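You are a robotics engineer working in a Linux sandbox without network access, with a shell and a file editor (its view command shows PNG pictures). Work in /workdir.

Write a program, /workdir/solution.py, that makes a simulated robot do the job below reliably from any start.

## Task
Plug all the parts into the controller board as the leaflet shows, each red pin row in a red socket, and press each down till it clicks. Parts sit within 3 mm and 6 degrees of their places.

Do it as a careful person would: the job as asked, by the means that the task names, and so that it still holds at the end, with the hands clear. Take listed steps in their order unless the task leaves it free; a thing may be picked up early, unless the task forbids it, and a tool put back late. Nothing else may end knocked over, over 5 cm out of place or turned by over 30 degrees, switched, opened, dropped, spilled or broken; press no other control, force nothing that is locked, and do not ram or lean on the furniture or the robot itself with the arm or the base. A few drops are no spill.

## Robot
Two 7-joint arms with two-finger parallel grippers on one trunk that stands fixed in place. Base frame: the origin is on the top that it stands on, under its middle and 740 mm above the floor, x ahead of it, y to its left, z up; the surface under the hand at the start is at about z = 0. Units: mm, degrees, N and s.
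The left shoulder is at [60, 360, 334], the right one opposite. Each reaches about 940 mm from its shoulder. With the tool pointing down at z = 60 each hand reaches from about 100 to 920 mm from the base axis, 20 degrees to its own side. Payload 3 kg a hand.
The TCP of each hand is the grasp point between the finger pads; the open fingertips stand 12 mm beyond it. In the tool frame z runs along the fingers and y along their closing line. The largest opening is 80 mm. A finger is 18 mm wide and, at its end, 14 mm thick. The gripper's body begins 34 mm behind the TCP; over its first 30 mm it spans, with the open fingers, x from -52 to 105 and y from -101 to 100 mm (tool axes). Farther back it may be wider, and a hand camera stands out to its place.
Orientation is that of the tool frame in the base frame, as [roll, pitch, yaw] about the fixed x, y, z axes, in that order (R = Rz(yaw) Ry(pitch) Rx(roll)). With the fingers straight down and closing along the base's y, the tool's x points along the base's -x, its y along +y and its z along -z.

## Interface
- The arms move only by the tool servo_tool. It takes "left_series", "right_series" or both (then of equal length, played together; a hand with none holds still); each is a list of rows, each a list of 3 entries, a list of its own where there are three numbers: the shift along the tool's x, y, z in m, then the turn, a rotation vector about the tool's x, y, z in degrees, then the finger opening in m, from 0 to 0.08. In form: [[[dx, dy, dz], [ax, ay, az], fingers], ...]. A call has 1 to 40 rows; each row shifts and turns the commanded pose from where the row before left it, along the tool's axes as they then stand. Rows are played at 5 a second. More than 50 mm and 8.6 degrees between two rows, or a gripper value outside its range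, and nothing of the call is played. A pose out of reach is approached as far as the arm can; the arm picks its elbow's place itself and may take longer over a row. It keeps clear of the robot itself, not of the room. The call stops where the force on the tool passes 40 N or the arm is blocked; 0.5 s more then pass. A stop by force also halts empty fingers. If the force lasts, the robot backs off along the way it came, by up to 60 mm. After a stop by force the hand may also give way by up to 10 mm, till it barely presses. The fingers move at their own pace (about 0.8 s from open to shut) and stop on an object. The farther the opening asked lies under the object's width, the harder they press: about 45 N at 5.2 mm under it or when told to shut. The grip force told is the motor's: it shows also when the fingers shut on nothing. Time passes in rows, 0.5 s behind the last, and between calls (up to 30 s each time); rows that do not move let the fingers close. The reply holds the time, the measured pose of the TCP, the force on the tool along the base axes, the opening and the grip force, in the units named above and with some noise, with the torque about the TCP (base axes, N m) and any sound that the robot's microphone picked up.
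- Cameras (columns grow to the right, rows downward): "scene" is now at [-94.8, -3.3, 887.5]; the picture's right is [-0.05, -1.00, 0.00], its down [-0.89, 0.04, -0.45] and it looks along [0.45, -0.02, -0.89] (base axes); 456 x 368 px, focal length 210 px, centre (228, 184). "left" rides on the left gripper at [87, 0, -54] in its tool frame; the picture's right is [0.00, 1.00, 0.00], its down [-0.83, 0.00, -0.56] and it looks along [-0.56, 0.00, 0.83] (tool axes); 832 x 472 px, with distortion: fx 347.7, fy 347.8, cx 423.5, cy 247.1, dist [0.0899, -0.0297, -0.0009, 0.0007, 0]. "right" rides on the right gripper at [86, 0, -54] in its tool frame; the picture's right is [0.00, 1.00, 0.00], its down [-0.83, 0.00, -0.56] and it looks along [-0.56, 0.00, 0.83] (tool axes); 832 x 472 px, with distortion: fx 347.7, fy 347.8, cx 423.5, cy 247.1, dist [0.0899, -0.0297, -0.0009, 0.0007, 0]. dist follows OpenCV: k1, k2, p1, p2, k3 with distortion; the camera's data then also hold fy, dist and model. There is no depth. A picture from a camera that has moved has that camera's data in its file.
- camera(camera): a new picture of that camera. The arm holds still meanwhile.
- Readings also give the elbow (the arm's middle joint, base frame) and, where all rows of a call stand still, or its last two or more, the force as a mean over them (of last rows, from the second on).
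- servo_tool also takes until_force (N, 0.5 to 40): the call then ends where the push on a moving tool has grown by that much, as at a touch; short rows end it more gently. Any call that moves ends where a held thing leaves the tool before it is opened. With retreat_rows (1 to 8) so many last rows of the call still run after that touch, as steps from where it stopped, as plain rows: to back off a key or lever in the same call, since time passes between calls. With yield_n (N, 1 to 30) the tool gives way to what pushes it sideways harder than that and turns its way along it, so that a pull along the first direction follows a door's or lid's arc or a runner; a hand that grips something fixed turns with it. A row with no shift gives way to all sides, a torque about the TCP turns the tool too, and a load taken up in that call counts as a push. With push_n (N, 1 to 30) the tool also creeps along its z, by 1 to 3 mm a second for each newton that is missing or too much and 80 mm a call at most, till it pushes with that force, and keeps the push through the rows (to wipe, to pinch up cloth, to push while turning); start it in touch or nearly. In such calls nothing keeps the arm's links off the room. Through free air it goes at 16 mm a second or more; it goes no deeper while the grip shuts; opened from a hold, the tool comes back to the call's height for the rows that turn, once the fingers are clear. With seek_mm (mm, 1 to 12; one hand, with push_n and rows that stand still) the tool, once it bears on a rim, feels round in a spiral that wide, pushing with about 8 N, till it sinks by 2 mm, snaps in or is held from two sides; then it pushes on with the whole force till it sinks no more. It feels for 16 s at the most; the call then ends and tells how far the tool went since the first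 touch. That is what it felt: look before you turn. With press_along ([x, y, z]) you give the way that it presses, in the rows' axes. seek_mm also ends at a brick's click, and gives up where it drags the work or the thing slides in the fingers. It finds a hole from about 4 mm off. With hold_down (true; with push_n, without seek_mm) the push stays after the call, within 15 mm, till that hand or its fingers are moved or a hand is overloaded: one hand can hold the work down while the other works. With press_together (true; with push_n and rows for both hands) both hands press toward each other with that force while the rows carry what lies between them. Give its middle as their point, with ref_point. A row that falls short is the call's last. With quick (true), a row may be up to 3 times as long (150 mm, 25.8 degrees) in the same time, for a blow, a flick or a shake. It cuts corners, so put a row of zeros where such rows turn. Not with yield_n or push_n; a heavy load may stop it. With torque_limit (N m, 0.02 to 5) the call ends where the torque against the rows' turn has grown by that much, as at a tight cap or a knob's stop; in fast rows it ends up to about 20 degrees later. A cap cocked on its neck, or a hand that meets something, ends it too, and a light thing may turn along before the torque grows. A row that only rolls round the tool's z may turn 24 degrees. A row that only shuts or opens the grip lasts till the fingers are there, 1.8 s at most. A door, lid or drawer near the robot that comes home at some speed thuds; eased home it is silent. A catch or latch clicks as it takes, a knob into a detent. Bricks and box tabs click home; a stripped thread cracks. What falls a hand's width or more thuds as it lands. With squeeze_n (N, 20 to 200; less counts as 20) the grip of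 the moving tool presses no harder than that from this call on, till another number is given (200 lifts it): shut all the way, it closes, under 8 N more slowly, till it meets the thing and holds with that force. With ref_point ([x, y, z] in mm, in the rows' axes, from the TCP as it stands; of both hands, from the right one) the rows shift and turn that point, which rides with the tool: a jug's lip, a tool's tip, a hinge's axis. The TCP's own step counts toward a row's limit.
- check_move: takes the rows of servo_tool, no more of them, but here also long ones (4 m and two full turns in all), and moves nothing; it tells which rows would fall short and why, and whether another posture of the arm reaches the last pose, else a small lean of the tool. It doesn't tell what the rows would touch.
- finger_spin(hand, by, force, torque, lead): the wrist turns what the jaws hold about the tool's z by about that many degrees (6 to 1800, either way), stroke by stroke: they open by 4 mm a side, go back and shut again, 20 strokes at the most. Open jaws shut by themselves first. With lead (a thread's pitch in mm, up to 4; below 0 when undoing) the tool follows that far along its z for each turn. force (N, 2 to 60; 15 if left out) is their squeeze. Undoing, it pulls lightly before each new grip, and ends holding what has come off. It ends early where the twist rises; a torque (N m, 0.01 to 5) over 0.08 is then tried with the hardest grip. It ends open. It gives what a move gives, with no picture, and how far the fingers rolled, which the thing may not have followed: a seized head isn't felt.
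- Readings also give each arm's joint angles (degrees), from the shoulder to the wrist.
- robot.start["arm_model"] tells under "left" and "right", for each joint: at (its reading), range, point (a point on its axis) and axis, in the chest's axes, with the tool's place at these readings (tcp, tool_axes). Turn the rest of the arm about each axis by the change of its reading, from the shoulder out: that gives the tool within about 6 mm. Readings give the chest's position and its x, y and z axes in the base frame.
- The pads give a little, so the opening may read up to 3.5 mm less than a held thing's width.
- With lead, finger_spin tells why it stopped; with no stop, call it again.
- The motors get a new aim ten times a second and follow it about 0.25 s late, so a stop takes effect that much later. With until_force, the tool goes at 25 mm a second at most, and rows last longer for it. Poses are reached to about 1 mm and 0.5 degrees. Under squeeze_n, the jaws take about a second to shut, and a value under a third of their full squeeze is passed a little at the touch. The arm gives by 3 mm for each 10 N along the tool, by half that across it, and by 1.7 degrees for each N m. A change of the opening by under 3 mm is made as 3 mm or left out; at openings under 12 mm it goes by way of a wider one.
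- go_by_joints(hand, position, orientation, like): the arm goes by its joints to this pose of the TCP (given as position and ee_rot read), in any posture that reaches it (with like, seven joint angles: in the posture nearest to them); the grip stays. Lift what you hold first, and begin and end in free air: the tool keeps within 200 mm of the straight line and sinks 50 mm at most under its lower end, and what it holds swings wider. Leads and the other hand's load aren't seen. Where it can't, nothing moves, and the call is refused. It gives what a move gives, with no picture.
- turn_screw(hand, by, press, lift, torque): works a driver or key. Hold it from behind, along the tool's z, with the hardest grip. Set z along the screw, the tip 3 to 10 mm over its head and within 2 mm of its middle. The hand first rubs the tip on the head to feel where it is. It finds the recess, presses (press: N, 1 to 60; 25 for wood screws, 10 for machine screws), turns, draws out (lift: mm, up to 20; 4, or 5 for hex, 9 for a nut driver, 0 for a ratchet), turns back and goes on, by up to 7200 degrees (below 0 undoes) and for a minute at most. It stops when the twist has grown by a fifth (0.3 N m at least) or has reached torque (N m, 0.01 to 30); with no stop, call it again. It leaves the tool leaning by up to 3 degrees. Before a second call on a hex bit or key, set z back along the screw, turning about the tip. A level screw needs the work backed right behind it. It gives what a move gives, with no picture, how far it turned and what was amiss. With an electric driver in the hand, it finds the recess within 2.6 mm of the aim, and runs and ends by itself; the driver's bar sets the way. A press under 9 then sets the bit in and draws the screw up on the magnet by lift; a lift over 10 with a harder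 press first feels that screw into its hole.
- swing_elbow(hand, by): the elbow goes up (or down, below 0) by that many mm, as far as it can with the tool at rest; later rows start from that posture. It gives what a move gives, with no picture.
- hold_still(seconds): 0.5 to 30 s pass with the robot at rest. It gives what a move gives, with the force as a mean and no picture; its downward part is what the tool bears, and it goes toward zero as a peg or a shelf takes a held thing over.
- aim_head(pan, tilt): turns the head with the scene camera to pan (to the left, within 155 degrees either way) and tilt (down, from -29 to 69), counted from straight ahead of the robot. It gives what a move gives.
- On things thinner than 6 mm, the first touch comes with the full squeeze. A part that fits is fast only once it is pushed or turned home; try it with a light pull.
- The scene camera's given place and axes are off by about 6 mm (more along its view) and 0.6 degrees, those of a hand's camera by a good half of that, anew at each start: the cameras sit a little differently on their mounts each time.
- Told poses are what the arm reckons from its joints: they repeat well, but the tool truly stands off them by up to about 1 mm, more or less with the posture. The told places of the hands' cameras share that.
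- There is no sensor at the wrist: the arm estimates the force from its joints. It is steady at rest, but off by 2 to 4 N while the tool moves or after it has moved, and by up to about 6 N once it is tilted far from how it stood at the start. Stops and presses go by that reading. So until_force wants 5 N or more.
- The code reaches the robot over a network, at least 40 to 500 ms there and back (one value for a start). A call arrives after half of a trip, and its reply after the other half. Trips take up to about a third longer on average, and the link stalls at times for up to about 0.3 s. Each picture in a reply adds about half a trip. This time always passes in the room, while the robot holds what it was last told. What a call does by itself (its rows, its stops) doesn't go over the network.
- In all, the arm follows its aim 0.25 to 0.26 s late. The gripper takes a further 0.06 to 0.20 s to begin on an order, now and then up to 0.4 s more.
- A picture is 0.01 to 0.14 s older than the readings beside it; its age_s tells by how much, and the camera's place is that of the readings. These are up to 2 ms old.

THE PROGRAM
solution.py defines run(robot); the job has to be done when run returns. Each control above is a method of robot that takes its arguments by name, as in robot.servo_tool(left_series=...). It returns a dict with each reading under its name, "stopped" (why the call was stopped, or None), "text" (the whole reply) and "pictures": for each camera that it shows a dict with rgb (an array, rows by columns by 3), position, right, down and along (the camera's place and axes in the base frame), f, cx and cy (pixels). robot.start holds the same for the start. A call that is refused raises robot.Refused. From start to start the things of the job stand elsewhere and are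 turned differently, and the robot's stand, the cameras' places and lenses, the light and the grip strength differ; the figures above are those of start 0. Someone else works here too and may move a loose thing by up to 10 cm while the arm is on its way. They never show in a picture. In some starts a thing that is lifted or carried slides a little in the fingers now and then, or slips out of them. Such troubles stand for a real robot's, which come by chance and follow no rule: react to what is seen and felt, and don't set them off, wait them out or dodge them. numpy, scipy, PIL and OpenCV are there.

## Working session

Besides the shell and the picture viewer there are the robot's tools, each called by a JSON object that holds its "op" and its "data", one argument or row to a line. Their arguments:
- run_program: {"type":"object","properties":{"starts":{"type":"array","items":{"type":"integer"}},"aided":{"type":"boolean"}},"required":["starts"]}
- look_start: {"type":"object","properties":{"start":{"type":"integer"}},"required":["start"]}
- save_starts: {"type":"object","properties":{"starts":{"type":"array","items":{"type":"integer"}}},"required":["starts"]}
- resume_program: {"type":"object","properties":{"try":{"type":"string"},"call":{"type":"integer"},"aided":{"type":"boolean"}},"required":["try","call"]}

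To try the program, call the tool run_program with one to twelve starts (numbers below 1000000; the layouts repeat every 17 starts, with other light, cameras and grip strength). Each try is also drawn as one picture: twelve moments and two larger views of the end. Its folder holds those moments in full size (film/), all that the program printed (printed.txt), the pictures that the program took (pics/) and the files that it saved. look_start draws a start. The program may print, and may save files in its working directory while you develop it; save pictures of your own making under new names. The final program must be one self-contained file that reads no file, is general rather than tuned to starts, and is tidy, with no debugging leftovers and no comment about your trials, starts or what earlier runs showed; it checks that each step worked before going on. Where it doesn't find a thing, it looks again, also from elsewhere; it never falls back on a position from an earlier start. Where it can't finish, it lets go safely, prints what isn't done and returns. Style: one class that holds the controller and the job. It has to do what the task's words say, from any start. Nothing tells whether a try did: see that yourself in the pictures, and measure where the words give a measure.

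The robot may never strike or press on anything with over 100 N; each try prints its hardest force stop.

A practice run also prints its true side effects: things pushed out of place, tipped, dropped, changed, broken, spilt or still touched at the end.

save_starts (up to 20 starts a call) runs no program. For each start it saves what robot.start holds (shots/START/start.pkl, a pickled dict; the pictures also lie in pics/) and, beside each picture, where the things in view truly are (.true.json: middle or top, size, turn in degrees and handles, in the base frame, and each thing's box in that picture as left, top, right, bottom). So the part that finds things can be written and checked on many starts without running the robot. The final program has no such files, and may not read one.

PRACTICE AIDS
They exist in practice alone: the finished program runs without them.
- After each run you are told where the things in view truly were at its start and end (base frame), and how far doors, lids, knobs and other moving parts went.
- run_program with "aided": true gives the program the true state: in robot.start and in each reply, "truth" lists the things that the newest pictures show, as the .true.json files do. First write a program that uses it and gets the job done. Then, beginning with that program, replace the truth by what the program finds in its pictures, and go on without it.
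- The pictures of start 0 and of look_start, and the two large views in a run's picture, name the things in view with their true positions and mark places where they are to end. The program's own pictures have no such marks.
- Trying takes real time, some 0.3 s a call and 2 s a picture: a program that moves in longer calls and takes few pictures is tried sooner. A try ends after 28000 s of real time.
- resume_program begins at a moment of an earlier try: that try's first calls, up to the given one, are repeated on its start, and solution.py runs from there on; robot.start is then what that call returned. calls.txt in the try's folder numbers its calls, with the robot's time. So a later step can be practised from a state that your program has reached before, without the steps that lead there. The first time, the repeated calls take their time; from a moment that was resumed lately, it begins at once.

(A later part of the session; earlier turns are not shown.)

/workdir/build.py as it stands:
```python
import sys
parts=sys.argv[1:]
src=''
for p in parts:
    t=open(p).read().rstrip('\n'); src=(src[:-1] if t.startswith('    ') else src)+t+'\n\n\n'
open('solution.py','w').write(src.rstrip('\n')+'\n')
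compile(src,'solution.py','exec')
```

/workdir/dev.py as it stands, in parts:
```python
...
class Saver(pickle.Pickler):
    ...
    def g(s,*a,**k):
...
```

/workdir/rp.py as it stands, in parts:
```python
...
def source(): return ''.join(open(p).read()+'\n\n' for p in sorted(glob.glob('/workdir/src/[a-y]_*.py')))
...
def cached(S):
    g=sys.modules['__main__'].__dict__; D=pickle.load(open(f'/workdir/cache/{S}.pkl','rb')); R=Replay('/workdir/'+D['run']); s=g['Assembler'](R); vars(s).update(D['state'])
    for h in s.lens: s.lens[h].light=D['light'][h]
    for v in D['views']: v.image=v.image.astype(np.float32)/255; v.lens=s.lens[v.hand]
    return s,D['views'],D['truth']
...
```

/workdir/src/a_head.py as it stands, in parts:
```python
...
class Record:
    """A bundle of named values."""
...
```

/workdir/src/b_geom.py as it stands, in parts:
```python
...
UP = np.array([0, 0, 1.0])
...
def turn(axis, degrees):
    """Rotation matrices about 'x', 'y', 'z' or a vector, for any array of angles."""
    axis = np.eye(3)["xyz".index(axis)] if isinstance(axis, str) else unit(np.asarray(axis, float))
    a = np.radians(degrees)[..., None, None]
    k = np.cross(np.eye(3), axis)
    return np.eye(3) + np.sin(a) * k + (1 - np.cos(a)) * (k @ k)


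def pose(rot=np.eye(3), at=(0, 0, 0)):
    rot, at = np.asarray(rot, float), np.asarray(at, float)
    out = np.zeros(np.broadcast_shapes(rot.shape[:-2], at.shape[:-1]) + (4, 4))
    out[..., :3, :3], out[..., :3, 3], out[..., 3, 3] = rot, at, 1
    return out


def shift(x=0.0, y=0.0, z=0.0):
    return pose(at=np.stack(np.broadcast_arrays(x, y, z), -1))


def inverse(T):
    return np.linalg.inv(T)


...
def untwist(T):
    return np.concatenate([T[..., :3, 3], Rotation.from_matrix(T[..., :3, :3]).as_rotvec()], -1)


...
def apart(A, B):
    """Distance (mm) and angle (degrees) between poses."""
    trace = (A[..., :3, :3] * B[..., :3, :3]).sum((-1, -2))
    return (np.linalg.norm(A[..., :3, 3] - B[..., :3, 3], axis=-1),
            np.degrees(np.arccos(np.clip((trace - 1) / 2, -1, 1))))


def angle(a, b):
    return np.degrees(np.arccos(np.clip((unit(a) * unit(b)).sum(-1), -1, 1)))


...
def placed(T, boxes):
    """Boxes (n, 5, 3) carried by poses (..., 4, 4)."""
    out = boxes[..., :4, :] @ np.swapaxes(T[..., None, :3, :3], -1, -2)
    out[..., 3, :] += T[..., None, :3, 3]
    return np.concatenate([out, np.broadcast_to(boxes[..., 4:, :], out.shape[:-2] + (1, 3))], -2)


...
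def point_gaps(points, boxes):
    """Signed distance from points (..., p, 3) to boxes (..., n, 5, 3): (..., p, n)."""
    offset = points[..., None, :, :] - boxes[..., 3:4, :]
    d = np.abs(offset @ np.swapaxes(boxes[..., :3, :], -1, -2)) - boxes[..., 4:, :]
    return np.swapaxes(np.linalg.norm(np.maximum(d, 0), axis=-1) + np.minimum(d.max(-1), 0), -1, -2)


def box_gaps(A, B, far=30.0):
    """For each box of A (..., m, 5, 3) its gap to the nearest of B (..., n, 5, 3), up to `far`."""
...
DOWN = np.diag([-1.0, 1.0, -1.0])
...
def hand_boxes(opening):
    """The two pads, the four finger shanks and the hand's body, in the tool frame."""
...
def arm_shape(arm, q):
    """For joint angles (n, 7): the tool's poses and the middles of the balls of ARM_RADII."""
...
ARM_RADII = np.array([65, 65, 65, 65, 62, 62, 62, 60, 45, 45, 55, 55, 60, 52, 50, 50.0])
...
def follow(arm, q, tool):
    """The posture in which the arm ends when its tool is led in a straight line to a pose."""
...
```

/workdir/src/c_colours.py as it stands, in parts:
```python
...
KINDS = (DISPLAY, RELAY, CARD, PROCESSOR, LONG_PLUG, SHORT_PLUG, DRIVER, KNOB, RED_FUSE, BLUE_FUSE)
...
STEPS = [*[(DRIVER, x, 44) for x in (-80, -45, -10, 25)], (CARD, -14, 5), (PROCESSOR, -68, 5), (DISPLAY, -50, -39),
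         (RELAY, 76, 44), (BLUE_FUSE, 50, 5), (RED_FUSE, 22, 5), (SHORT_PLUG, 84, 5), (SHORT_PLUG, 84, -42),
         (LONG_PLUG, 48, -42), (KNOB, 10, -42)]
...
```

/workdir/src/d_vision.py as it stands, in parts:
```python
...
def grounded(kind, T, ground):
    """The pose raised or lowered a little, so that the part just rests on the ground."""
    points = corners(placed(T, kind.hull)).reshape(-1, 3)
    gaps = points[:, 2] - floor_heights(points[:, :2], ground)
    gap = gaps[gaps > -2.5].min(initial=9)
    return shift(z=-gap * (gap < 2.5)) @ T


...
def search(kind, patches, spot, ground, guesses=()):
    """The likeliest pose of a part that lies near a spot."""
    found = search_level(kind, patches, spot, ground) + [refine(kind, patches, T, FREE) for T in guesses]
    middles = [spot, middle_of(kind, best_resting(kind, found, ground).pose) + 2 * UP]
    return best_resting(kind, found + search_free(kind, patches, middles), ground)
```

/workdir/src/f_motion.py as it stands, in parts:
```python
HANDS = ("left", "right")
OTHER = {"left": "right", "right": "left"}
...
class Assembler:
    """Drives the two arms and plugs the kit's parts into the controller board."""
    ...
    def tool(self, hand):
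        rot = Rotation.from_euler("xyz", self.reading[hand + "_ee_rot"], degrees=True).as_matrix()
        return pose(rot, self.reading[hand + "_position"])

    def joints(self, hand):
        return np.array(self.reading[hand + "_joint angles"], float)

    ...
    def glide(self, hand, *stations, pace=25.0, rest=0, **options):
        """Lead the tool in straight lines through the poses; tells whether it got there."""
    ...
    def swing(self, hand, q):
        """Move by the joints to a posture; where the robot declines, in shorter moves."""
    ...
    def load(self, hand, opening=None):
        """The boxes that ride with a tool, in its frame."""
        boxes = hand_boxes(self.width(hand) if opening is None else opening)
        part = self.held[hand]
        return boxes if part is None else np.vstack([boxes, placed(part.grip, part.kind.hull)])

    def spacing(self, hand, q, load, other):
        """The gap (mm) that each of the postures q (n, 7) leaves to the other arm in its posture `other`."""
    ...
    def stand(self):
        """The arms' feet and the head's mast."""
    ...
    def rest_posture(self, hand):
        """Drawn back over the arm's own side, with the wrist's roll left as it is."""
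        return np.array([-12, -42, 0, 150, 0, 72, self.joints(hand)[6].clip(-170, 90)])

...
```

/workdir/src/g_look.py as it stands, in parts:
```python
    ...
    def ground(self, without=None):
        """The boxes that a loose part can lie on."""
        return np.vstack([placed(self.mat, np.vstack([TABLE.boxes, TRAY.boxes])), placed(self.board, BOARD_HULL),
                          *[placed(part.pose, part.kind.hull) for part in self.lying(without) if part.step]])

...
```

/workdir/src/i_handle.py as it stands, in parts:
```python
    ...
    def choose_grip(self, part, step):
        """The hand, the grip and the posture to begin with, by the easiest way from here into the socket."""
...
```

```bash
cd /workdir && cat > t36.py <<'E'
from rp import *
exec(source())
np.set_printoptions(suppress=True,linewidth=200,precision=1)
for S in range(18,35):
    s,V,truth=cached(S); P=pickle.load(open(f'cache/{S}_parts.pkl','rb'))
    out=[]
    for n,T in P['parts']:
        d=min(np.hypot(T[0,3]-60,abs(T[1,3])-360),999); e=np.hypot(T[0,3]-12,T[1,3])
        if d<215 or e<190: out.append((n,T[:3,3].round().astype(int).tolist(),int(d),int(e)))
    print(S,s.mat[:2,3].round(),out)
E
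python3 t36.py
```

```text
18 [333.  41.] [('display', [247, 263, 19], 211, 352), ('short terminal plug', [155, -184, 7], 199, 233), ('stepper driver', [244, 357, 8], 184, 426)]
19 [333. -59.] [('knob', [245, -251, 19], 214, 342)]
20 [333. -60.] [('short terminal plug', [211, -279, 17], 171, 342), ('knob', [245, -252, 19], 214, 343)]
21 [333. 139.] [('display', [247, 361, 20], 187, 430), ('long terminal plug', [169, -190, 16], 201, 245)]
22 [333.  39.] [('display', [247, 261, 19], 211, 351), ('short terminal plug', [103, -205, 6], 161, 223)]
23 [282.  -9.] [('display', [197, 213, 19], 200, 281), ('short terminal plug', [138, -239, 8], 144, 270), ('knob', [194, -201, 19], 208, 271)]
24 [332.  40.] [('display', [247, 262, 19], 210, 351), ('short terminal plug', [242, -279, 6], 199, 361)]
25 [332. -10.] [('stepper driver', [180, 287, 9], 140, 332), ('short terminal plug', [152, -246, 7], 146, 282)]
26 [332. 140.] [('display', [247, 363, 18], 187, 432), ('short terminal plug', [150, -203, 7], 181, 245), ('long terminal plug', [183, -26, 12], 356, 173), ('stepper driver', [191, 464, 8], 167, 497)]
27 [282.  40.] [('display', [196, 262, 18], 168, 320), ('processor', [253, 268, 19], 213, 360), ('stepper driver', [215, 381, 7], 156, 431), ('long terminal plug', [111, -236, 15], 134, 255)]
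28 [333. -61.] [('short terminal plug', [190, -257, 7], 165, 312), ('knob', [246, -253, 18], 214, 344)]
29 [332.  39.] [('display', [246, 262, 19], 210, 351), ('short terminal plug', [157, -190, 7], 195, 239), ('processor', [154, 282, 10], 121, 315)]
30 [332.  40.] [('display', [210, 213, 12], 210, 290), ('short terminal plug', [230, -303, 7], 179, 372)]
31 [ 333. -161.] [('short terminal plug', [167, -508, 7], 182, 531), ('knob', [245, -352, 18], 185, 422)]
32 [332.  39.] [('display', [246, 263, 19], 209, 351), ('short terminal plug', [108, -187, 7], 178, 210)]
33 [333.  40.] [('display', [195, 218, 10], 195, 284), ('short terminal plug', [246, -287, 7], 199, 370)]
34 [333.  40.] [('display', [248, 262, 19], 212, 352), ('stepper driver', [240, 356, 9], 180, 422)]
```

```bash
cd /workdir && cat > t37.py <<'E'
from rp import *
exec(source())
import time
np.set_printoptions(suppress=True,linewidth=200,precision=1)
KN={k.name:k for k in KINDS}
def desc(g): return f"[{'xyz'[np.abs(g.tool[:3,1]).argmax()]}{g.width:.0f}/{g.opening:.0f} a{angle(g.tool[:3,2],-UP):.0f} sk{apart(g.tool,g.coming)[1]:.0f} c{g.cost:.1f}]"
for S in range(18+int(sys.argv[1]),35,2):
    s,V,truth=cached(S); P=pickle.load(open(f'cache/{S}_parts.pkl','rb')); s.clicks=0
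    s.parts=[Record(kind=KN[n],pose=grounded(KN[n],T,s.ground()),lead=0,grip=None,hold=None,step=None,clicked=False,tries=0) for n,T in P['parts']]
    for h in HANDS: s.reading={**s.reading,h+'_joint angles':s.rest_posture(h).tolist()}
    for p in s.parts:
        T=p.pose; d=np.hypot(T[0,3]-60,abs(T[1,3])-360); e=np.hypot(T[0,3]-12,T[1,3])
        if d<186 or e<190:
            t=time.time(); r=s.choose_grip(p,next(x for x in STEPS if x[0] is p.kind))
            print(S,p.kind.name,T[:3,3].round(),int(d),r and (r[0],desc(r[1]),(T@r[1].tool)[:3,2].round(2).tolist(),r[2].round().tolist()),int(time.time()-t),flush=True)
E
export OMP_NUM_THREADS=1 OPENBLAS_NUM_THREADS=1; (python3 t37.py 0 > /tmp/o0 & python3 t37.py 1 > /tmp/o1; wait); sort /tmp/o0 /tmp/o1
```

```text
18 stepper driver [244. 357.  10.] 184 ('right', '[y20/30 a68 sk0 c1.2]', [-0.14, -0.03, -0.99], [42.0, 75.0, 58.0, 63.0, -52.0, 71.0, -195.0]) 4
20 short terminal plug [ 211. -279.   17.] 171 ('left', '[z20/33 a90 sk1 c1.5]', [-0.01, -0.01, -1.0], [44.0, 46.0, 36.0, 102.0, -36.0, 45.0, -80.0]) 10
22 short terminal plug [ 103. -205.    7.] 161 ('right', '[x15/25 a90 sk0 c0.9]', [0.0, -0.01, -1.0], [44.0, 7.0, 47.0, 169.0, 146.0, -9.0, 15.0]) 10
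23 short terminal plug [ 138. -239.    8.] 144 ('left', '[y13/27 a112 sk1 c3.4]', [-0.1, -0.36, -0.93], [38.0, 38.0, 34.0, 125.0, -64.0, 8.0, 20.0]) 9
25 short terminal plug [ 152. -246.    7.] 146 ('left', '[x15/27 a112 sk0 c1.2]', [-0.37, -0.03, -0.93], [44.0, 43.0, 33.0, 109.0, -1.0, 40.0, -105.0]) 4
25 stepper driver [180. 287.   9.] 140 None 8
26 long terminal plug [183. -26.  14.] 356 ('left', '[x30/42 a175 sk0 c0.6]', [-0.08, 0.02, -1.0], [29.0, 16.0, 37.0, 152.0, -19.0, 19.0, 65.0]) 4
26 short terminal plug [ 150. -203.    7.] 181 ('left', '[x15/28 a86 sk0 c0.9]', [0.05, -0.05, -1.0], [38.0, 37.0, 42.0, 124.0, -50.0, 34.0, 75.0]) 10
26 stepper driver [191. 464.  10.] 167 ('left', '[x15/26 a107 sk0 c0.9]', [-0.0, -0.03, -1.0], [7.0, 7.0, -62.0, 168.0, -145.0, -12.0, -40.0]) 8
27 display [196. 262.  20.] 168 ('right', '[y36/48 a0 sk1 c0.8]', [-0.0, -0.02, -1.0], [64.0, 34.0, 14.0, 111.0, -14.0, 38.0, -5.0]) 9
27 long terminal plug [ 111. -236.   15.] 134 ('right', '[z20/33 a90 sk0 c1.4]', [-0.07, -0.09, -0.99], [7.0, 12.0, 69.0, 169.0, 148.0, -15.0, 60.0]) 9
27 stepper driver [215. 381.   9.] 156 None 9
28 short terminal plug [ 190. -257.    8.] 165 ('left', '[y13/24 a74 sk0 c1.3]', [-0.03, -0.27, -0.96], [60.0, 32.0, 16.0, 123.0, -10.0, 11.0, -15.0]) 9
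29 processor [154. 282.   9.] 121 ('right', '[x44/56 a73 sk0 c1.1]', [-0.25, 0.06, -0.97], [43.0, 47.0, 37.0, 104.0, -18.0, 38.0, -80.0]) 7
30 short terminal plug [ 230. -303.    7.] 179 ('left', '[x15/27 a63 sk0 c1.4]', [-0.29, 0.35, -0.89], [64.0, 73.0, 21.0, 40.0, -9.0, 94.0, 25.0]) 4
31 knob [ 245. -352.   19.] 185 ('right', '[x19/32 a1 sk0 c0.5]', [-0.01, -0.0, -1.0], [-65.0, 9.0, 80.0, 165.0, 147.0, -16.0, -130.0]) 3
31 short terminal plug [ 167. -508.    7.] 182 ('right', '[x15/25 a122 sk0 c1.3]', [-0.01, 0.53, -0.85], [-53.0, 2.0, -12.0, 168.0, 20.0, 41.0, 5.0]) 4
32 short terminal plug [ 108. -187.    7.] 178 ('left', '[x15/28 a106 sk0 c1.5]', [-0.26, -0.07, -0.96], [66.0, 27.0, 14.0, 127.0, 21.0, 26.0, 75.0]) 4
34 stepper driver [240. 356.   9.] 180 ('left', '[y20/31 a97 sk1 c1.4]', [-0.05, -0.12, -0.99], [-6.0, 8.0, -16.0, 165.0, -145.0, -15.0, -170.0]) 8
```

```bash
cd /workdir && cat > t38.py <<'E'
from rp import *
exec(source())
np.set_printoptions(suppress=True,linewidth=200,precision=1)
s,V,truth=cached(25)
print(s.arms['left'].range.tolist(), s.arms['left'].sense)
for q in ([-12,-42,0,150,0,72,0],[-12,-42,0,125,0,80,0],[-12,-35,0,115,0,90,0],[-12,-45,0,115,0,100,0]):
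  for h in HANDS:
    T,B=arm_shape(s.arms[h],np.array([q],float)); print(q,h,T[0,:3,3].round(),T[0,:3,2].round(2),B[0,4:6].mean(0).round(),B[0,12].round())
E
python3 t38.py; python3 t34.py 014 2>&1 | head -40
```

```text
[[-164.0, 164.0], [-99.0, 99.0], [-164.0, 164.0], [6.0, 174.0], [-164.0, 164.0], [-33.0, 179.0], [-209.0, 119.0]] [-1.  1. -1.  1. -1.  1. -1.]
[-12, -42, 0, 150, 0, 72, 0] left [381. 428. 377.] [-0. -0. -1.] [-87. 329. 624.] [295. 410. 584.]
[-12, -42, 0, 150, 0, 72, 0] right [ 381. -429.  377.] [-0.  0. -1.] [ -87. -329.  624.] [ 295. -410.  584.]
[-12, -42, 0, 125, 0, 80, 0] left [418. 436. 581.] [ 0.3  0.1 -1. ] [-87. 329. 624.] [276. 406. 753.]
[-12, -42, 0, 125, 0, 80, 0] right [ 418. -436.  581.] [ 0.3 -0.1 -1. ] [ -87. -329.  624.] [ 276. -406.  753.]
[-12, -35, 0, 115, 0, 90, 0] left [425. 437. 600.] [ 0.2  0.  -1. ] [-51. 336. 640.] [305. 412. 788.]
[-12, -35, 0, 115, 0, 90, 0] right [ 425. -438.  600.] [ 0.2 -0.  -1. ] [ -51. -337.  640.] [ 305. -412.  788.]
[-12, -45, 0, 115, 0, 100, 0] left [344. 420. 636.] [ 0.2  0.  -1. ] [-102.  325.  616.] [224. 395. 825.]
[-12, -45, 0, 115, 0, 100, 0] right [ 344. -421.  636.] [ 0.2 -0.  -1. ] [-102. -326.  616.] [ 224. -395.  825.]
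1188 82
35 35 l ok  [  4  15  -5 150 -78   6 -75] st126/126 se212/212 o150/150 [470 306  64] 0 
35 50 l ok  [-43   6  30 167 -23   8 -80] st82/82 se179/179 o150/150 [383 395  64] 1 
35 78 l ok  [ 52  24   0 123 -49   5  10] st150/150 se196/196 o150/150 [ 406 -174  151] 0 
35 84 l ok  [ 41  36  22 108 -20  40 -15] st116/116 se217/217 o11/11 [ 354 -199   92] 1 
35 89 l ok  [ 25 -10 -13 170 -16  47 -15] st75/75 se126/126 o150/11 [279 332 102] 1 
35 94 l REF [ -56   17   11  163 -137  -18   10] st11/11 se101/101 o150/150 [246 381  67]  found no way there;
35 151 l ok  [-48   6  35 167 -23   9 -80] st82/72 se173/172 o150/150 [383 395  66] 3 
35 178 l ok  [ 50  27   0 121 -68   0  30] st150/118 se189/189 o150/129 [ 406 -175  146] 4 
35 184 l ok  [ 42  36  21 108 -20  39 -15] st116/116 se217/217 o11/11 [ 354 -199   87] 0 
35 189 l ok  [ 21  -9 -15 169  -9  48 -10] st65/65 se128/128 o150/11 [284 342 102] 5 
35 194 l REF [ -64   25   12  159 -139  -23    5] st9/9 se113/113 o150/150 [245 388  62]  found no way there;
35 334 l REF [ -58   18   13  163 -137  -18   10] st10/10 se102/102 o150/150 [246 381  65]  found no way there;
35 397 l ok  [ 14  38  31 100 -96   2  59] st150/150 se185/170 o150/108 [ 549 -189  226] 2 
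35 398 l REF [-12  61  56 122 -69  -6  30] st150/150 se185/185 o150/150 [ 411 -165  149]  found no way there;
35 401 l REF [ 51  58  33  74 -34  57  90] st16/16 se161/161 o8/8 [ 264 -353   82]  found no way there;
35 408 l ok  [ -14   25   47  115 -133   -6   91] st150/150 se183/183 o150/150 [530 -42 256] 2 
36 54 l ok  [ 41   1 -36 169   5  10  45] st89/89 se159/159 o150/150 [384 340  77] 3 
36 751 r ok  [ 64  23 -12 129 -40  -1  80] st150/133 se203/203 o150/150 [397 154 148] 2 
36 757 r REF [ 62  45  12  93 -12  43  80] st30/30 se200/200 o13/13 [264 297  65]  found no way there;
37 51 l REF [  46   14  -48  158 -139  -16  -40] st91/85 se157/157 o150/150 [292 316  68]  found no way there;
37 119 l ok  [ -1   1  13 159  15  35  20] st136/98 se204/204 o150/150 [381 276  95] 29 
37 139 l ok  [-15   4  16 169  -9   7 -35] st87/87 se201/201 o150/150 [382 338  66] 2 
37 189 r ok  [ 47  12  14 135  50   1  15] st150/150 se195/175 o53/53 [394 122 202] 1 
37 238 r ok  [ 30  20  26 134 -45   5  35] st137/137 se202/194 o142/68 [326 151 146] 2 
37 258 r ok  [-12 -42   0 150   0  72  21] st150/113 se185/185 o150/4 [ 381 -428  377] 1 
37 362 l REF [-33  12  65 162 139 -17 -65] st24/24 se72/72 o150/150 [262 294  79]  found no way there;
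37 445 r ok  [-19   9  13 160  -8  12 -85] st137/137 se182/182 o150/150 [ 436 -383   70] 2 
37 489 r ok  [ 39   9   8 152  -3  21 -40] st140/32 se190/190 o150/13 [339 -48  91] 2 
37 492 r ok  [ 55  46  20  94 -21  44 -95] st44/44 se168/168 o27/27 [262 294  70] 22 pped (right hand): 
38 29 l ok  [ 26  14  -5 146 -50  11 -40] st150/150 se209/187 o78/78 [492 160  98] 1 
38 35 l ok  [ 44  20 -19 145 -22   5  60] st150/150 se185/185 o41/40 [502 153  71] 1 
38 80 l ok  [-26  54  58 139 -52 -10 -45] st150/133 se188/188 o150/150 [411 -72 143] 1 
38 86 l ok  [-35  54  70 141 -50  -2 -43] st150/150 se197/189 o150/150 [411 -72 203] 0 
38 122 l ok  [-13  13   2 155  17   6 -30] st150/150 se202/202 o8/8 [464 463  66] 2 
38 129 r ok  [ 30  29  24 110 -10  35 -31] st150/150 se194/194 o105/8 [448 164 159] 1 
38 230 r REF [ -5  16  53 155 140 -20 -95] st73/73 se154/154 o150/93 [ 262 -207   79]  found no way there;
38 268 r REF [  1  16  47 154 140 -19 -50] st54/54 se125/125 o93/28 [ 262 -207   72]  found no way there;
38 283 l ok  [-25  14  11 157  10   0 -25] st148/148 se196/196 o150/150 [461 463  65] 2 
38 337 r ok  [  47   31   10  112    1   41 -125] st150/100 se174/156 o144/14 [380 151  99] 1 
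```

View /workdir/start0/pics/000_scene.png

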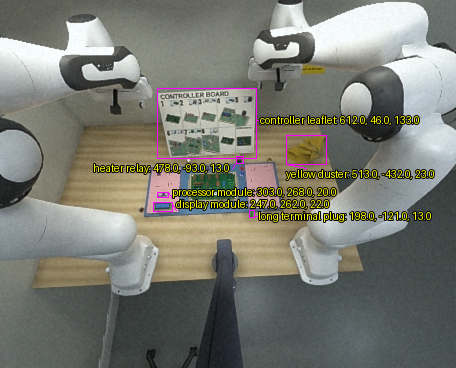

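```bash
cd /workdir && cat > e7.py <<'E'
def run(robot):
    s=Assembler(robot); out=[]
    for hand in HANDS:
        s.glide(hand, shift(z=max(350 - s.tool(hand)[2, 3], 1)) @ s.tool(hand))
    def probe(hand,side,tag):
        q0=s.joints(hand); T0=s.tool(hand)
        for az in (0,-35,-70):
          for yaw in (0,90,180,270):
            for lean in (0,20):
                u=np.array([np.cos(np.radians(az)),side*np.sin(np.radians(az)),0]); c=np.array([60,360*side,20.])
                rot=turn(np.cross(UP,u),lean)@turn('z',yaw+side*az)@DOWN
                P=[pose(rot,c+u*d) for d in np.arange(300,70,-6)]
                rows=[]; here=T0
                for T in P:
                    w=untwist(inverse(here)@T); rows.append([(w[:3]/1000).tolist(),np.degrees(w[3:]).tolist(),0.03]); here=T
                try: r=robot.check_move(**{hand+'_series':rows})['text']
                except robot.Refused as e: r='REF '+str(e)
                out.append((tag,hand,side,az,yaw,lean,q0,s.joints(OTHER[hand]),P,r))
    s.swing('left',np.array([-12,-42,0,150,0,72,-45.])); s.swing('right',np.array([40,20,20,110,-10,50,-45.]))
    probe('right',1,'low')
    s.swing('left',np.array([-12,-45,0,115,0,100,-45.]))
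    probe('right',1,'high')
    s.swing('right',np.array([-12,-45,0,115,0,100,-45.])); s.swing('left',np.array([10,-10,10,150,0,40,-45.]))
    probe('left',1,'own')
    import pickle; pickle.dump(out,open('probe.pkl','wb')); print(out[0][-1][:700])
E
python3 build.py src/[a-y]_*.py e7.py
```

```text
(no output)
```

{"op": "run_program", "data": {
  "starts": [25],
  "aided": true
}}

```text
start 25: the program ran to its end; ended at 18 s after 79 calls; force stops 0; side effects: none; picture: runs/015_start25/film.png
truly, at the start (base frame, mm): processor module middle [286.0, 190.0, 21.0], turned -180.0 degrees; card reader middle [415.0, -265.0, 19.0], turned 0.0 degrees; display module middle [207.0, 160.0, 16.0], turned 123.0 degrees; heater relay middle [415.0, -200.0, 28.0], turned -90.0 degrees; controller leaflet middle [614.0, 3.0, 133.0], turned -91.0 degrees; yellow duster middle [513.0, -482.0, 23.0], its own corners [[556.0, -460.0, 1.0], [474.0, -383.0, 1.0], [529.0, -432.0, 31.0], [515.0, -568.0, 1.0]], 21% lying open
truly, at the end (base frame, mm): stepper driver middle [184.0, 290.0, 7.0], turned 44.0 degrees; stepper driver middle [452.0, 7.0, 17.0], turned 43.0 degrees; stepper driver middle [352.0, 338.0, 7.0], turned 121.0 degrees; stepper driver middle [353.0, 190.0, 24.0], turned -90.0 degrees; processor module middle [286.0, 190.0, 21.0], turned -180.0 degrees; card reader middle [415.0, -265.0, 19.0], turned 0.0 degrees; display module middle [207.0, 160.0, 16.0], turned 123.0 degrees; heater relay middle [415.0, -200.0, 28.0], turned -90.0 degrees; red fuse middle [449.0, -150.0, 12.0], turned -88.0 degrees; blue fuse middle [341.0, -152.0, 12.0], turned -112.0 degrees; long terminal plug middle [299.0, -203.0, 22.0], turned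 -90.0 degrees; short terminal plug middle [299.0, -268.0, 22.0], turned -90.0 degrees; menu knob middle [245.0, -202.0, 27.0], turned -90.0 degrees; controller leaflet middle [614.0, 3.0, 133.0], turned -91.0 degrees; controller board middle [333.0, -10.0, 27.0], turned -90.0 degrees; controller kit board middle [333.0, -10.0, 10.0], turned -90.0 degrees
right hand would fall short: row 17, 18, 19, 20, 21, 22, 23, 24, 25, 26, 27, 28, 29, 30, 31, 32, 33, 34, 35, 36, 37, 38, 39 (row 17: the arm would meet the robot's body; short by 8.0 mm and 0.0 degrees; no clear posture reaches the last pose from here)
```

```bash
cd /workdir && cat > t39.py <<'E'
from rp import *
import re
exec(source())
np.set_printoptions(suppress=True,linewidth=200,precision=1)
s,V,truth=cached(25)
O=pickle.load(open('runs/015_start25/probe.pkl','rb'))
why={}
for tag,hand,side,az,yaw,lean,q0,qo,P,r in O:
    m=re.search(r'row (\d+)[,\d ]*\(row \d+: ([^;]*)',r)
    k=int(m.group(1)) if m else 40; w=why.setdefault(m.group(2) if m else r[:50],len(why))
    q=q0; 
    for T in P[:max(k-1,1)]:
        p=follow(s.arms[hand],q,T)
        if p is None: break
        q=p[-1]
    load=hand_boxes(30); tools,balls=arm_shape(s.arms[hand],q[None])
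    s.reading={**s.reading,OTHER[hand]+'_joint angles':qo}
    print(tag,az,yaw,lean,'d',300-6*(k-2),w,'nofollow' if p is None else '',q.round().astype(int),'sp%.0f'%s.spacing(hand,q[None],load,qo)[0],'st%.0f'%box_gaps(placed(tools,load),s.stand(),150).min(),'bs%.0f'%(point_gaps(balls[:,8:],s.stand()).min(-1)-ARM_RADII[8:]).min())
print(why)
E
python3 t39.py
```

```text
low 0 0 0 d 210 0  [73 61  1 69 -2 49 74] sp13 st36 bs-6
low 0 0 20 d 306 1 nofollow [ 38  20  22 110 -11  50 -44] sp50 st150 bs195
low 0 90 0 d 204 0  [ 64  62  14  70 -17  50  -8] sp18 st27 bs-1
low 0 90 20 d 306 1 nofollow [ 38  20  22 110 -11  50 -44] sp50 st150 bs195
low 0 180 0 d 156 0  [ 58  63  27  73 -32  51 -87] sp0 st31 bs-22
low 0 180 20 d 306 1 nofollow [ 38  20  22 110 -11  50 -44] sp50 st150 bs195
low 0 270 0 d 204 0  [  50   69   38   68  -44   57 -177] sp32 st27 bs18
low 0 270 20 d 306 1 nofollow [ 38  20  22 110 -11  50 -44] sp50 st150 bs195
low -35 0 0 d 210 0  [ 77  41  -3 108   4  30 106] sp37 st10 bs60
low -35 0 20 d 180 0  [ 64  43  11 109  28  26  82] sp24 st9 bs45
low -35 90 0 d 210 0  [ 65  42   9 108 -12  31  27] sp50 st4 bs68
low -35 90 20 d 186 0  [ 52  44  22 110  11  23   2] sp46 st9 bs69
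low -35 180 0 d 156 0  [ 57  47  22 102 -27  36 -49] sp18 st12 bs15
low -35 180 20 d 138 0  [ 47  50  31 107  -9  23 -69] sp44 st12 bs46
low -35 270 0 d 204 0  [  42   49   34  105  -42   39 -134] sp50 st4 bs62
low -35 270 20 d 186 0  [  30   56   43  109  -33   27 -148] sp50 st9 bs93
low -70 0 0 d 210 0 nofollow [ 38  20  22 110 -11  50 -44] sp50 st150 bs195
low -70 0 20 d 180 0  [  90   46  -22  108 -110  -28  -96] sp50 st24 bs63
low -70 90 0 d 210 0  [ 75  31   6 129 -10  20  69] sp41 st4 bs-8
low -70 90 20 d 180 0  [ 67  36  20 131  38  -3  24] sp50 st15 bs-10
low -70 180 0 d 156 2  [ 66  38  17 118 -24  27  -9] sp-2 st12 bs20
low -70 180 20 d 138 0  [ 68  39  16 126   6  -1 -36] sp50 st12 bs2
low -70 270 0 d 204 0  [ 51  37  28 126 -39  26 -90] sp36 st4 bs-1
low -70 270 20 d 180 0  [ 58  38  17 131 -34  -4 -96] sp50 st15 bs-10
high 0 0 0 d 210 0  [73 61  1 69 -1 49 74] sp13 st36 bs-6
high 0 0 20 d 306 1 nofollow [ 38  20  22 110 -11  50 -44] sp50 st150 bs195
high 0 90 0 d 210 0  [ 64  62  14  69 -17  51  -9] sp22 st33 bs4
high 0 90 20 d 306 1 nofollow [ 38  20  22 110 -11  50 -44] sp50 st150 bs195
high 0 180 0 d 156 0  [ 58  63  27  73 -32  51 -87] sp0 st31 bs-22
high 0 180 20 d 306 1 nofollow [ 38  20  22 110 -11  50 -44] sp50 st150 bs195
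high 0 270 0 d 204 0  [  50   69   38   68  -44   57 -177] sp32 st27 bs18
high 0 270 20 d 306 1 nofollow [ 38  20  22 110 -11  50 -44] sp50 st150 bs195
high -35 0 0 d 216 0  [ 77  41  -3 109   4  30 106] sp40 st16 bs63
high -35 0 20 d 180 0  [ 64  43  11 109  28  26  82] sp24 st9 bs45
high -35 90 0 d 210 0  [ 65  42   9 108 -12  31  27] sp50 st4 bs68
high -35 90 20 d 186 0  [ 53  44  22 110  11  23   2] sp46 st9 bs69
high -35 180 0 d 156 0  [ 58  47  22 102 -27  36 -49] sp18 st12 bs15
high -35 180 20 d 138 0  [ 47  50  31 107  -9  23 -69] sp44 st12 bs46
high -35 270 0 d 204 0  [  42   49   34  105  -42   39 -134] sp50 st4 bs62
high -35 270 20 d 186 0  [  30   56   43  109  -33   27 -148] sp50 st9 bs93
high -70 0 0 d 222 0 nofollow [ 38  20  22 110 -11  50 -44] sp50 st150 bs195
high -70 0 20 d 180 0  [  91   46  -22  108 -110  -28  -96] sp50 st24 bs63
high -70 90 0 d 210 0  [ 75  31   6 129 -10  20  69] sp41 st4 bs-8
high -70 90 20 d 180 0  [ 67  36  20 131  38  -3  24] sp50 st15 bs-10
high -70 180 0 d 156 2  [ 66  38  17 118 -24  27  -9] sp-2 st12 bs20
high -70 180 20 d 138 0  [ 68  39  16 126   6  -1 -36] sp50 st12 bs2
high -70 270 0 d 204 0  [ 51  37  28 126 -39  26 -90] sp36 st4 bs-1
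high -70 270 20 d 180 0  [ 58  38  17 131 -34  -4 -96] sp50 st15 bs-10
own 0 0 0 d 210 3 nofollow [  2  15  -5 172  -9  -7   7] sp50 st103 bs47
own 0 0 20 d 180 0 nofollow [ -3  10   2 172  -2  18   1] sp50 st71 bs56
own 0 90 0 d 210 3 nofollow [  1  15  -3 172  -5  -7  94] sp50 st89 bs46
own 0 90 20 d 180 0 nofollow [ -5  10   4 172  -4  18  92] sp50 st56 bs56
own 0 180 0 d 156 0 nofollow [   2   15   -5  172  -10   -7 -173] sp50 st150 bs47
own 0 180 20 d 186 4 nofollow [   5   10   -4  172    3   18 -182] sp50 st108 bs56
own 0 270 0 d 204 0 nofollow [  2  15  -5 172 -10  -7 -83] sp50 st89 bs47
own 0 270 20 d 180 0 nofollow [  1  10  -1 172   0  18 -90] sp50 st56 bs56
own -35 0 0 d 216 0 nofollow [ 43  15 -16 173 -28  -9  21] sp50 st62 bs19
own -35 0 20 d 186 0 nofollow [ 14  10  15 173 -14  18  10] sp50 st39 bs51
own -35 90 0 d 204 0 nofollow [ 41  15 -12 173 -23  -8 107] sp50 st57 bs30
own -35 90 20 d 186 0 nofollow [ 11  10  18 173 -17  18 101] sp50 st33 bs49
own -35 180 0 d 156 0 nofollow [  44   16  -17  173  -30   -9 -158] sp50 st103 bs18
own -35 180 20 d 198 0 nofollow [  21   10   11  173  -10   18 -173] sp50 st61 bs51
own -35 270 0 d 210 0 nofollow [ 44  15 -16 173 -29  -9 -68] sp50 st51 bs18
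own -35 270 20 d 186 0 nofollow [ 17  10  13 173 -12  18 -82] sp50 st33 bs52
own -70 0 0 d 216 0 nofollow [101  22 -45 172 -62 -18  50] sp50 st14 bs-8
own -70 0 20 d 186 0 nofollow [ 31  12  29 173 -28  19  19] sp50 st14 bs36
own -70 90 0 d 204 0 nofollow [  9 -10  11 150   0  40 -45] sp50 st150 bs202
own -70 90 20 d 186 0 nofollow [ 24  13  34 173 -34  20 113] sp50 st38 bs33
own -70 180 0 d 162 0 nofollow [  9 -10  11 150   0  40 -45] sp50 st150 bs202
own -70 180 20 d 306 0 nofollow [  9 -10  11 150   0  40 -45] sp50 st150 bs202
own -70 270 0 d 210 0 nofollow [ 95  19 -38 173 -56 -15 -47] sp50 st31 bs1
own -70 270 20 d 186 0 nofollow [ 36  11  25 172 -24  19 -74] sp50 st40 bs45
{"the arm would meet the robot's body": 0, 'the arm is stretched': 1, 'the arm would meet the other arm': 2, 'joint 4, 6 at its end (1 is at the shoulder)': 3, 'joint 4, 7 at its end (1 is at the shoulder)': 4}
```

```bash
cd /workdir && cat > e7.py <<'E'
def run(robot):
    s=Assembler(robot); out=[]
    for hand in HANDS:
        s.glide(hand, shift(z=max(350 - s.tool(hand)[2, 3], 1)) @ s.tool(hand))
    def probe(hand,c,tag,azs,yaws,leans,z=20.):
        q0=s.joints(hand); T0=s.tool(hand)
        for az in azs:
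          for yaw in yaws:
            for lean in leans:
                u=np.array([np.cos(np.radians(az)),np.sin(np.radians(az)),0]); cc=np.array([*c,z])
                rot=turn(np.cross(UP,u),lean)@turn('z',yaw+az)@DOWN
                P=[pose(rot,cc+u*d) for d in np.arange(260,26,-6)]
                rows=[]; here=T0
                for T in P:
                    w=untwist(inverse(here)@T); rows.append([(w[:3]/1000).tolist(),np.degrees(w[3:]).tolist(),0.03]); here=T
                try: r=robot.check_move(**{hand+'_series':rows})['text']
                except robot.Refused as e: r='REF '+str(e)
                out.append((tag,hand,z,az,yaw,lean,q0,s.joints(OTHER[hand]),P,r))
    s.swing('left',np.array([-12,-45,0,120,0,90,-45.])); s.swing('right',np.array([40,20,20,110,-10,50,-45.]))
    probe('right',(0,0),'mast',(0,-40),(0,90,180),(0,))
    probe('right',(0,0),'mast',(0,),(90,180),(0,),150.)
    probe('right',(0,0),'mast',(0,),(90,180),(0,),300.)
    probe('right',(60,360),'foot',(-45,),(135,160,180,225),(0,35,50))
    probe('right',(60,360),'foot',(-45,),(90,180),(0,),70.)
    import pickle; pickle.dump(out,open('probe.pkl','wb'))
E
python3 build.py src/[a-y]_*.py e7.py; sed -i 's/015_start25/016_start25/; s/300-6\*(k-2)/260-6*(k-2),side/; s/k=int(m.group(1)) if m else 40/k=int(m.group(1)) if m else 41/' t39.py
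```

```text
(no output)
```

{"op": "run_program", "data": {
  "starts": [25],
  "aided": true
}}

```text
start 25: the program ran to its end; ended at 8 s after 28 calls; force stops 0; side effects: none; picture: runs/016_start25/film.png
truly, at the start (base frame, mm): processor module middle [286.0, 190.0, 21.0], turned -180.0 degrees; card reader middle [415.0, -265.0, 19.0], turned 0.0 degrees; display module middle [207.0, 160.0, 16.0], turned 123.0 degrees; heater relay middle [415.0, -200.0, 28.0], turned -90.0 degrees; controller leaflet middle [614.0, 3.0, 133.0], turned -91.0 degrees; yellow duster middle [513.0, -482.0, 23.0], its own corners [[556.0, -460.0, 1.0], [474.0, -383.0, 1.0], [529.0, -432.0, 31.0], [515.0, -568.0, 1.0]], 21% lying open
truly, at the end (base frame, mm): stepper driver middle [184.0, 290.0, 7.0], turned 44.0 degrees; stepper driver middle [352.0, 338.0, 7.0], turned 121.0 degrees; stepper driver middle [353.0, 190.0, 24.0], turned -90.0 degrees; processor module middle [286.0, 190.0, 21.0], turned -180.0 degrees; card reader middle [415.0, -265.0, 19.0], turned 0.0 degrees; display module middle [207.0, 160.0, 16.0], turned 123.0 degrees; heater relay middle [415.0, -200.0, 28.0], turned -90.0 degrees; controller board middle [333.0, -10.0, 27.0], turned -90.0 degrees; controller kit board middle [333.0, -10.0, 10.0], turned -90.0 degrees; controller leaflet middle [614.0, 3.0, 133.0], turned -91.0 degrees
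```

```bash
cd /workdir && python3 t39.py
```

```text
mast 0 0 0 d 146 20.0 0  [ 76  19   0 158  -3   3  79] sp50 st-34 bs-12
mast 0 90 0 d 134 20.0 0  [ 69  19   4 158 -23   4   6] sp50 st-41 bs15
mast 0 180 0 d 86 20.0 0  [ 63  20  12 156 -46   6 -59] sp50 st-37 bs-15
mast -40 0 0 d 164 20.0 0 nofollow [ 38  20  22 110 -11  50 -44] sp50 st150 bs195
mast -40 90 0 d 134 20.0 0 nofollow [ 38  20  22 110 -11  50 -44] sp50 st150 bs195
mast -40 180 0 d 86 20.0 0 nofollow [ 38  20  22 110 -11  50 -44] sp50 st150 bs195
mast 0 90 0 d 98 150.0 0  [ 51 -12  36 163  15  28 -17] sp50 st-50 bs-23
mast 0 180 0 d 50 150.0 0  [  49  -15   47  163   22   29 -104] sp50 st-38 bs-37
mast 0 90 0 d 68 300.0 0  [ 53 -38  35 153  23  61 -20] sp50 st-55 bs-29
mast 0 180 0 d 26 300.0 1  [  55  -39   38  153   26   62 -107] sp50 st-36 bs-40
foot -45 135 0 d 164 20.0 0  [ 64  42  15 110 -19  31   2] sp16 st4 bs20
foot -45 135 35 d 140 20.0 0  [ 39  51  40 116  23   8 -49] sp44 st-5 bs75
foot -45 135 50 d 134 20.0 0  [ 26  63  53 115  37   7 -73] sp50 st-8 bs72
foot -45 160 0 d 158 20.0 0  [ 61  43  18 109 -23  32 -20] sp12 st10 bs14
foot -45 160 35 d 122 20.0 0  [ 40  53  40 115  14   7 -66] sp45 st-13 bs58
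foot -45 160 50 d 116 20.0 0  [ 26  66  54 115  26   5 -89] sp50 st-18 bs68
foot -45 180 0 d 158 20.0 0  [ 59  44  21 108 -27  33 -38] sp12 st12 bs14
foot -45 180 35 d 122 20.0 0  [ 38  55  41 115   7   7 -80] sp50 st-8 bs58
foot -45 180 50 d 104 20.0 0  [  27   68   54  114   16    4 -101] sp50 st-21 bs58
foot -45 225 0 d 176 20.0 0  [ 51  44  27 110 -34  34 -80] sp25 st13 bs32
foot -45 225 35 d 146 20.0 0  [  30   57   44  118  -12    7 -113] sp50 st18 bs76
foot -45 225 50 d 140 20.0 0  [  18   72   54  118   -9    4 -129] sp50 st12 bs86
foot -45 90 0 d 206 70.0 0  [ 64  32  12 117 -11  32  38] sp32 st9 bs62
foot -45 180 0 d 158 70.0 2  [ 56  37  24 111 -24  37 -40] sp-13 st13 bs14
{"the arm would meet the robot's body": 0, 'every row is in reach': 1, 'the arm would meet the other arm': 2}
```

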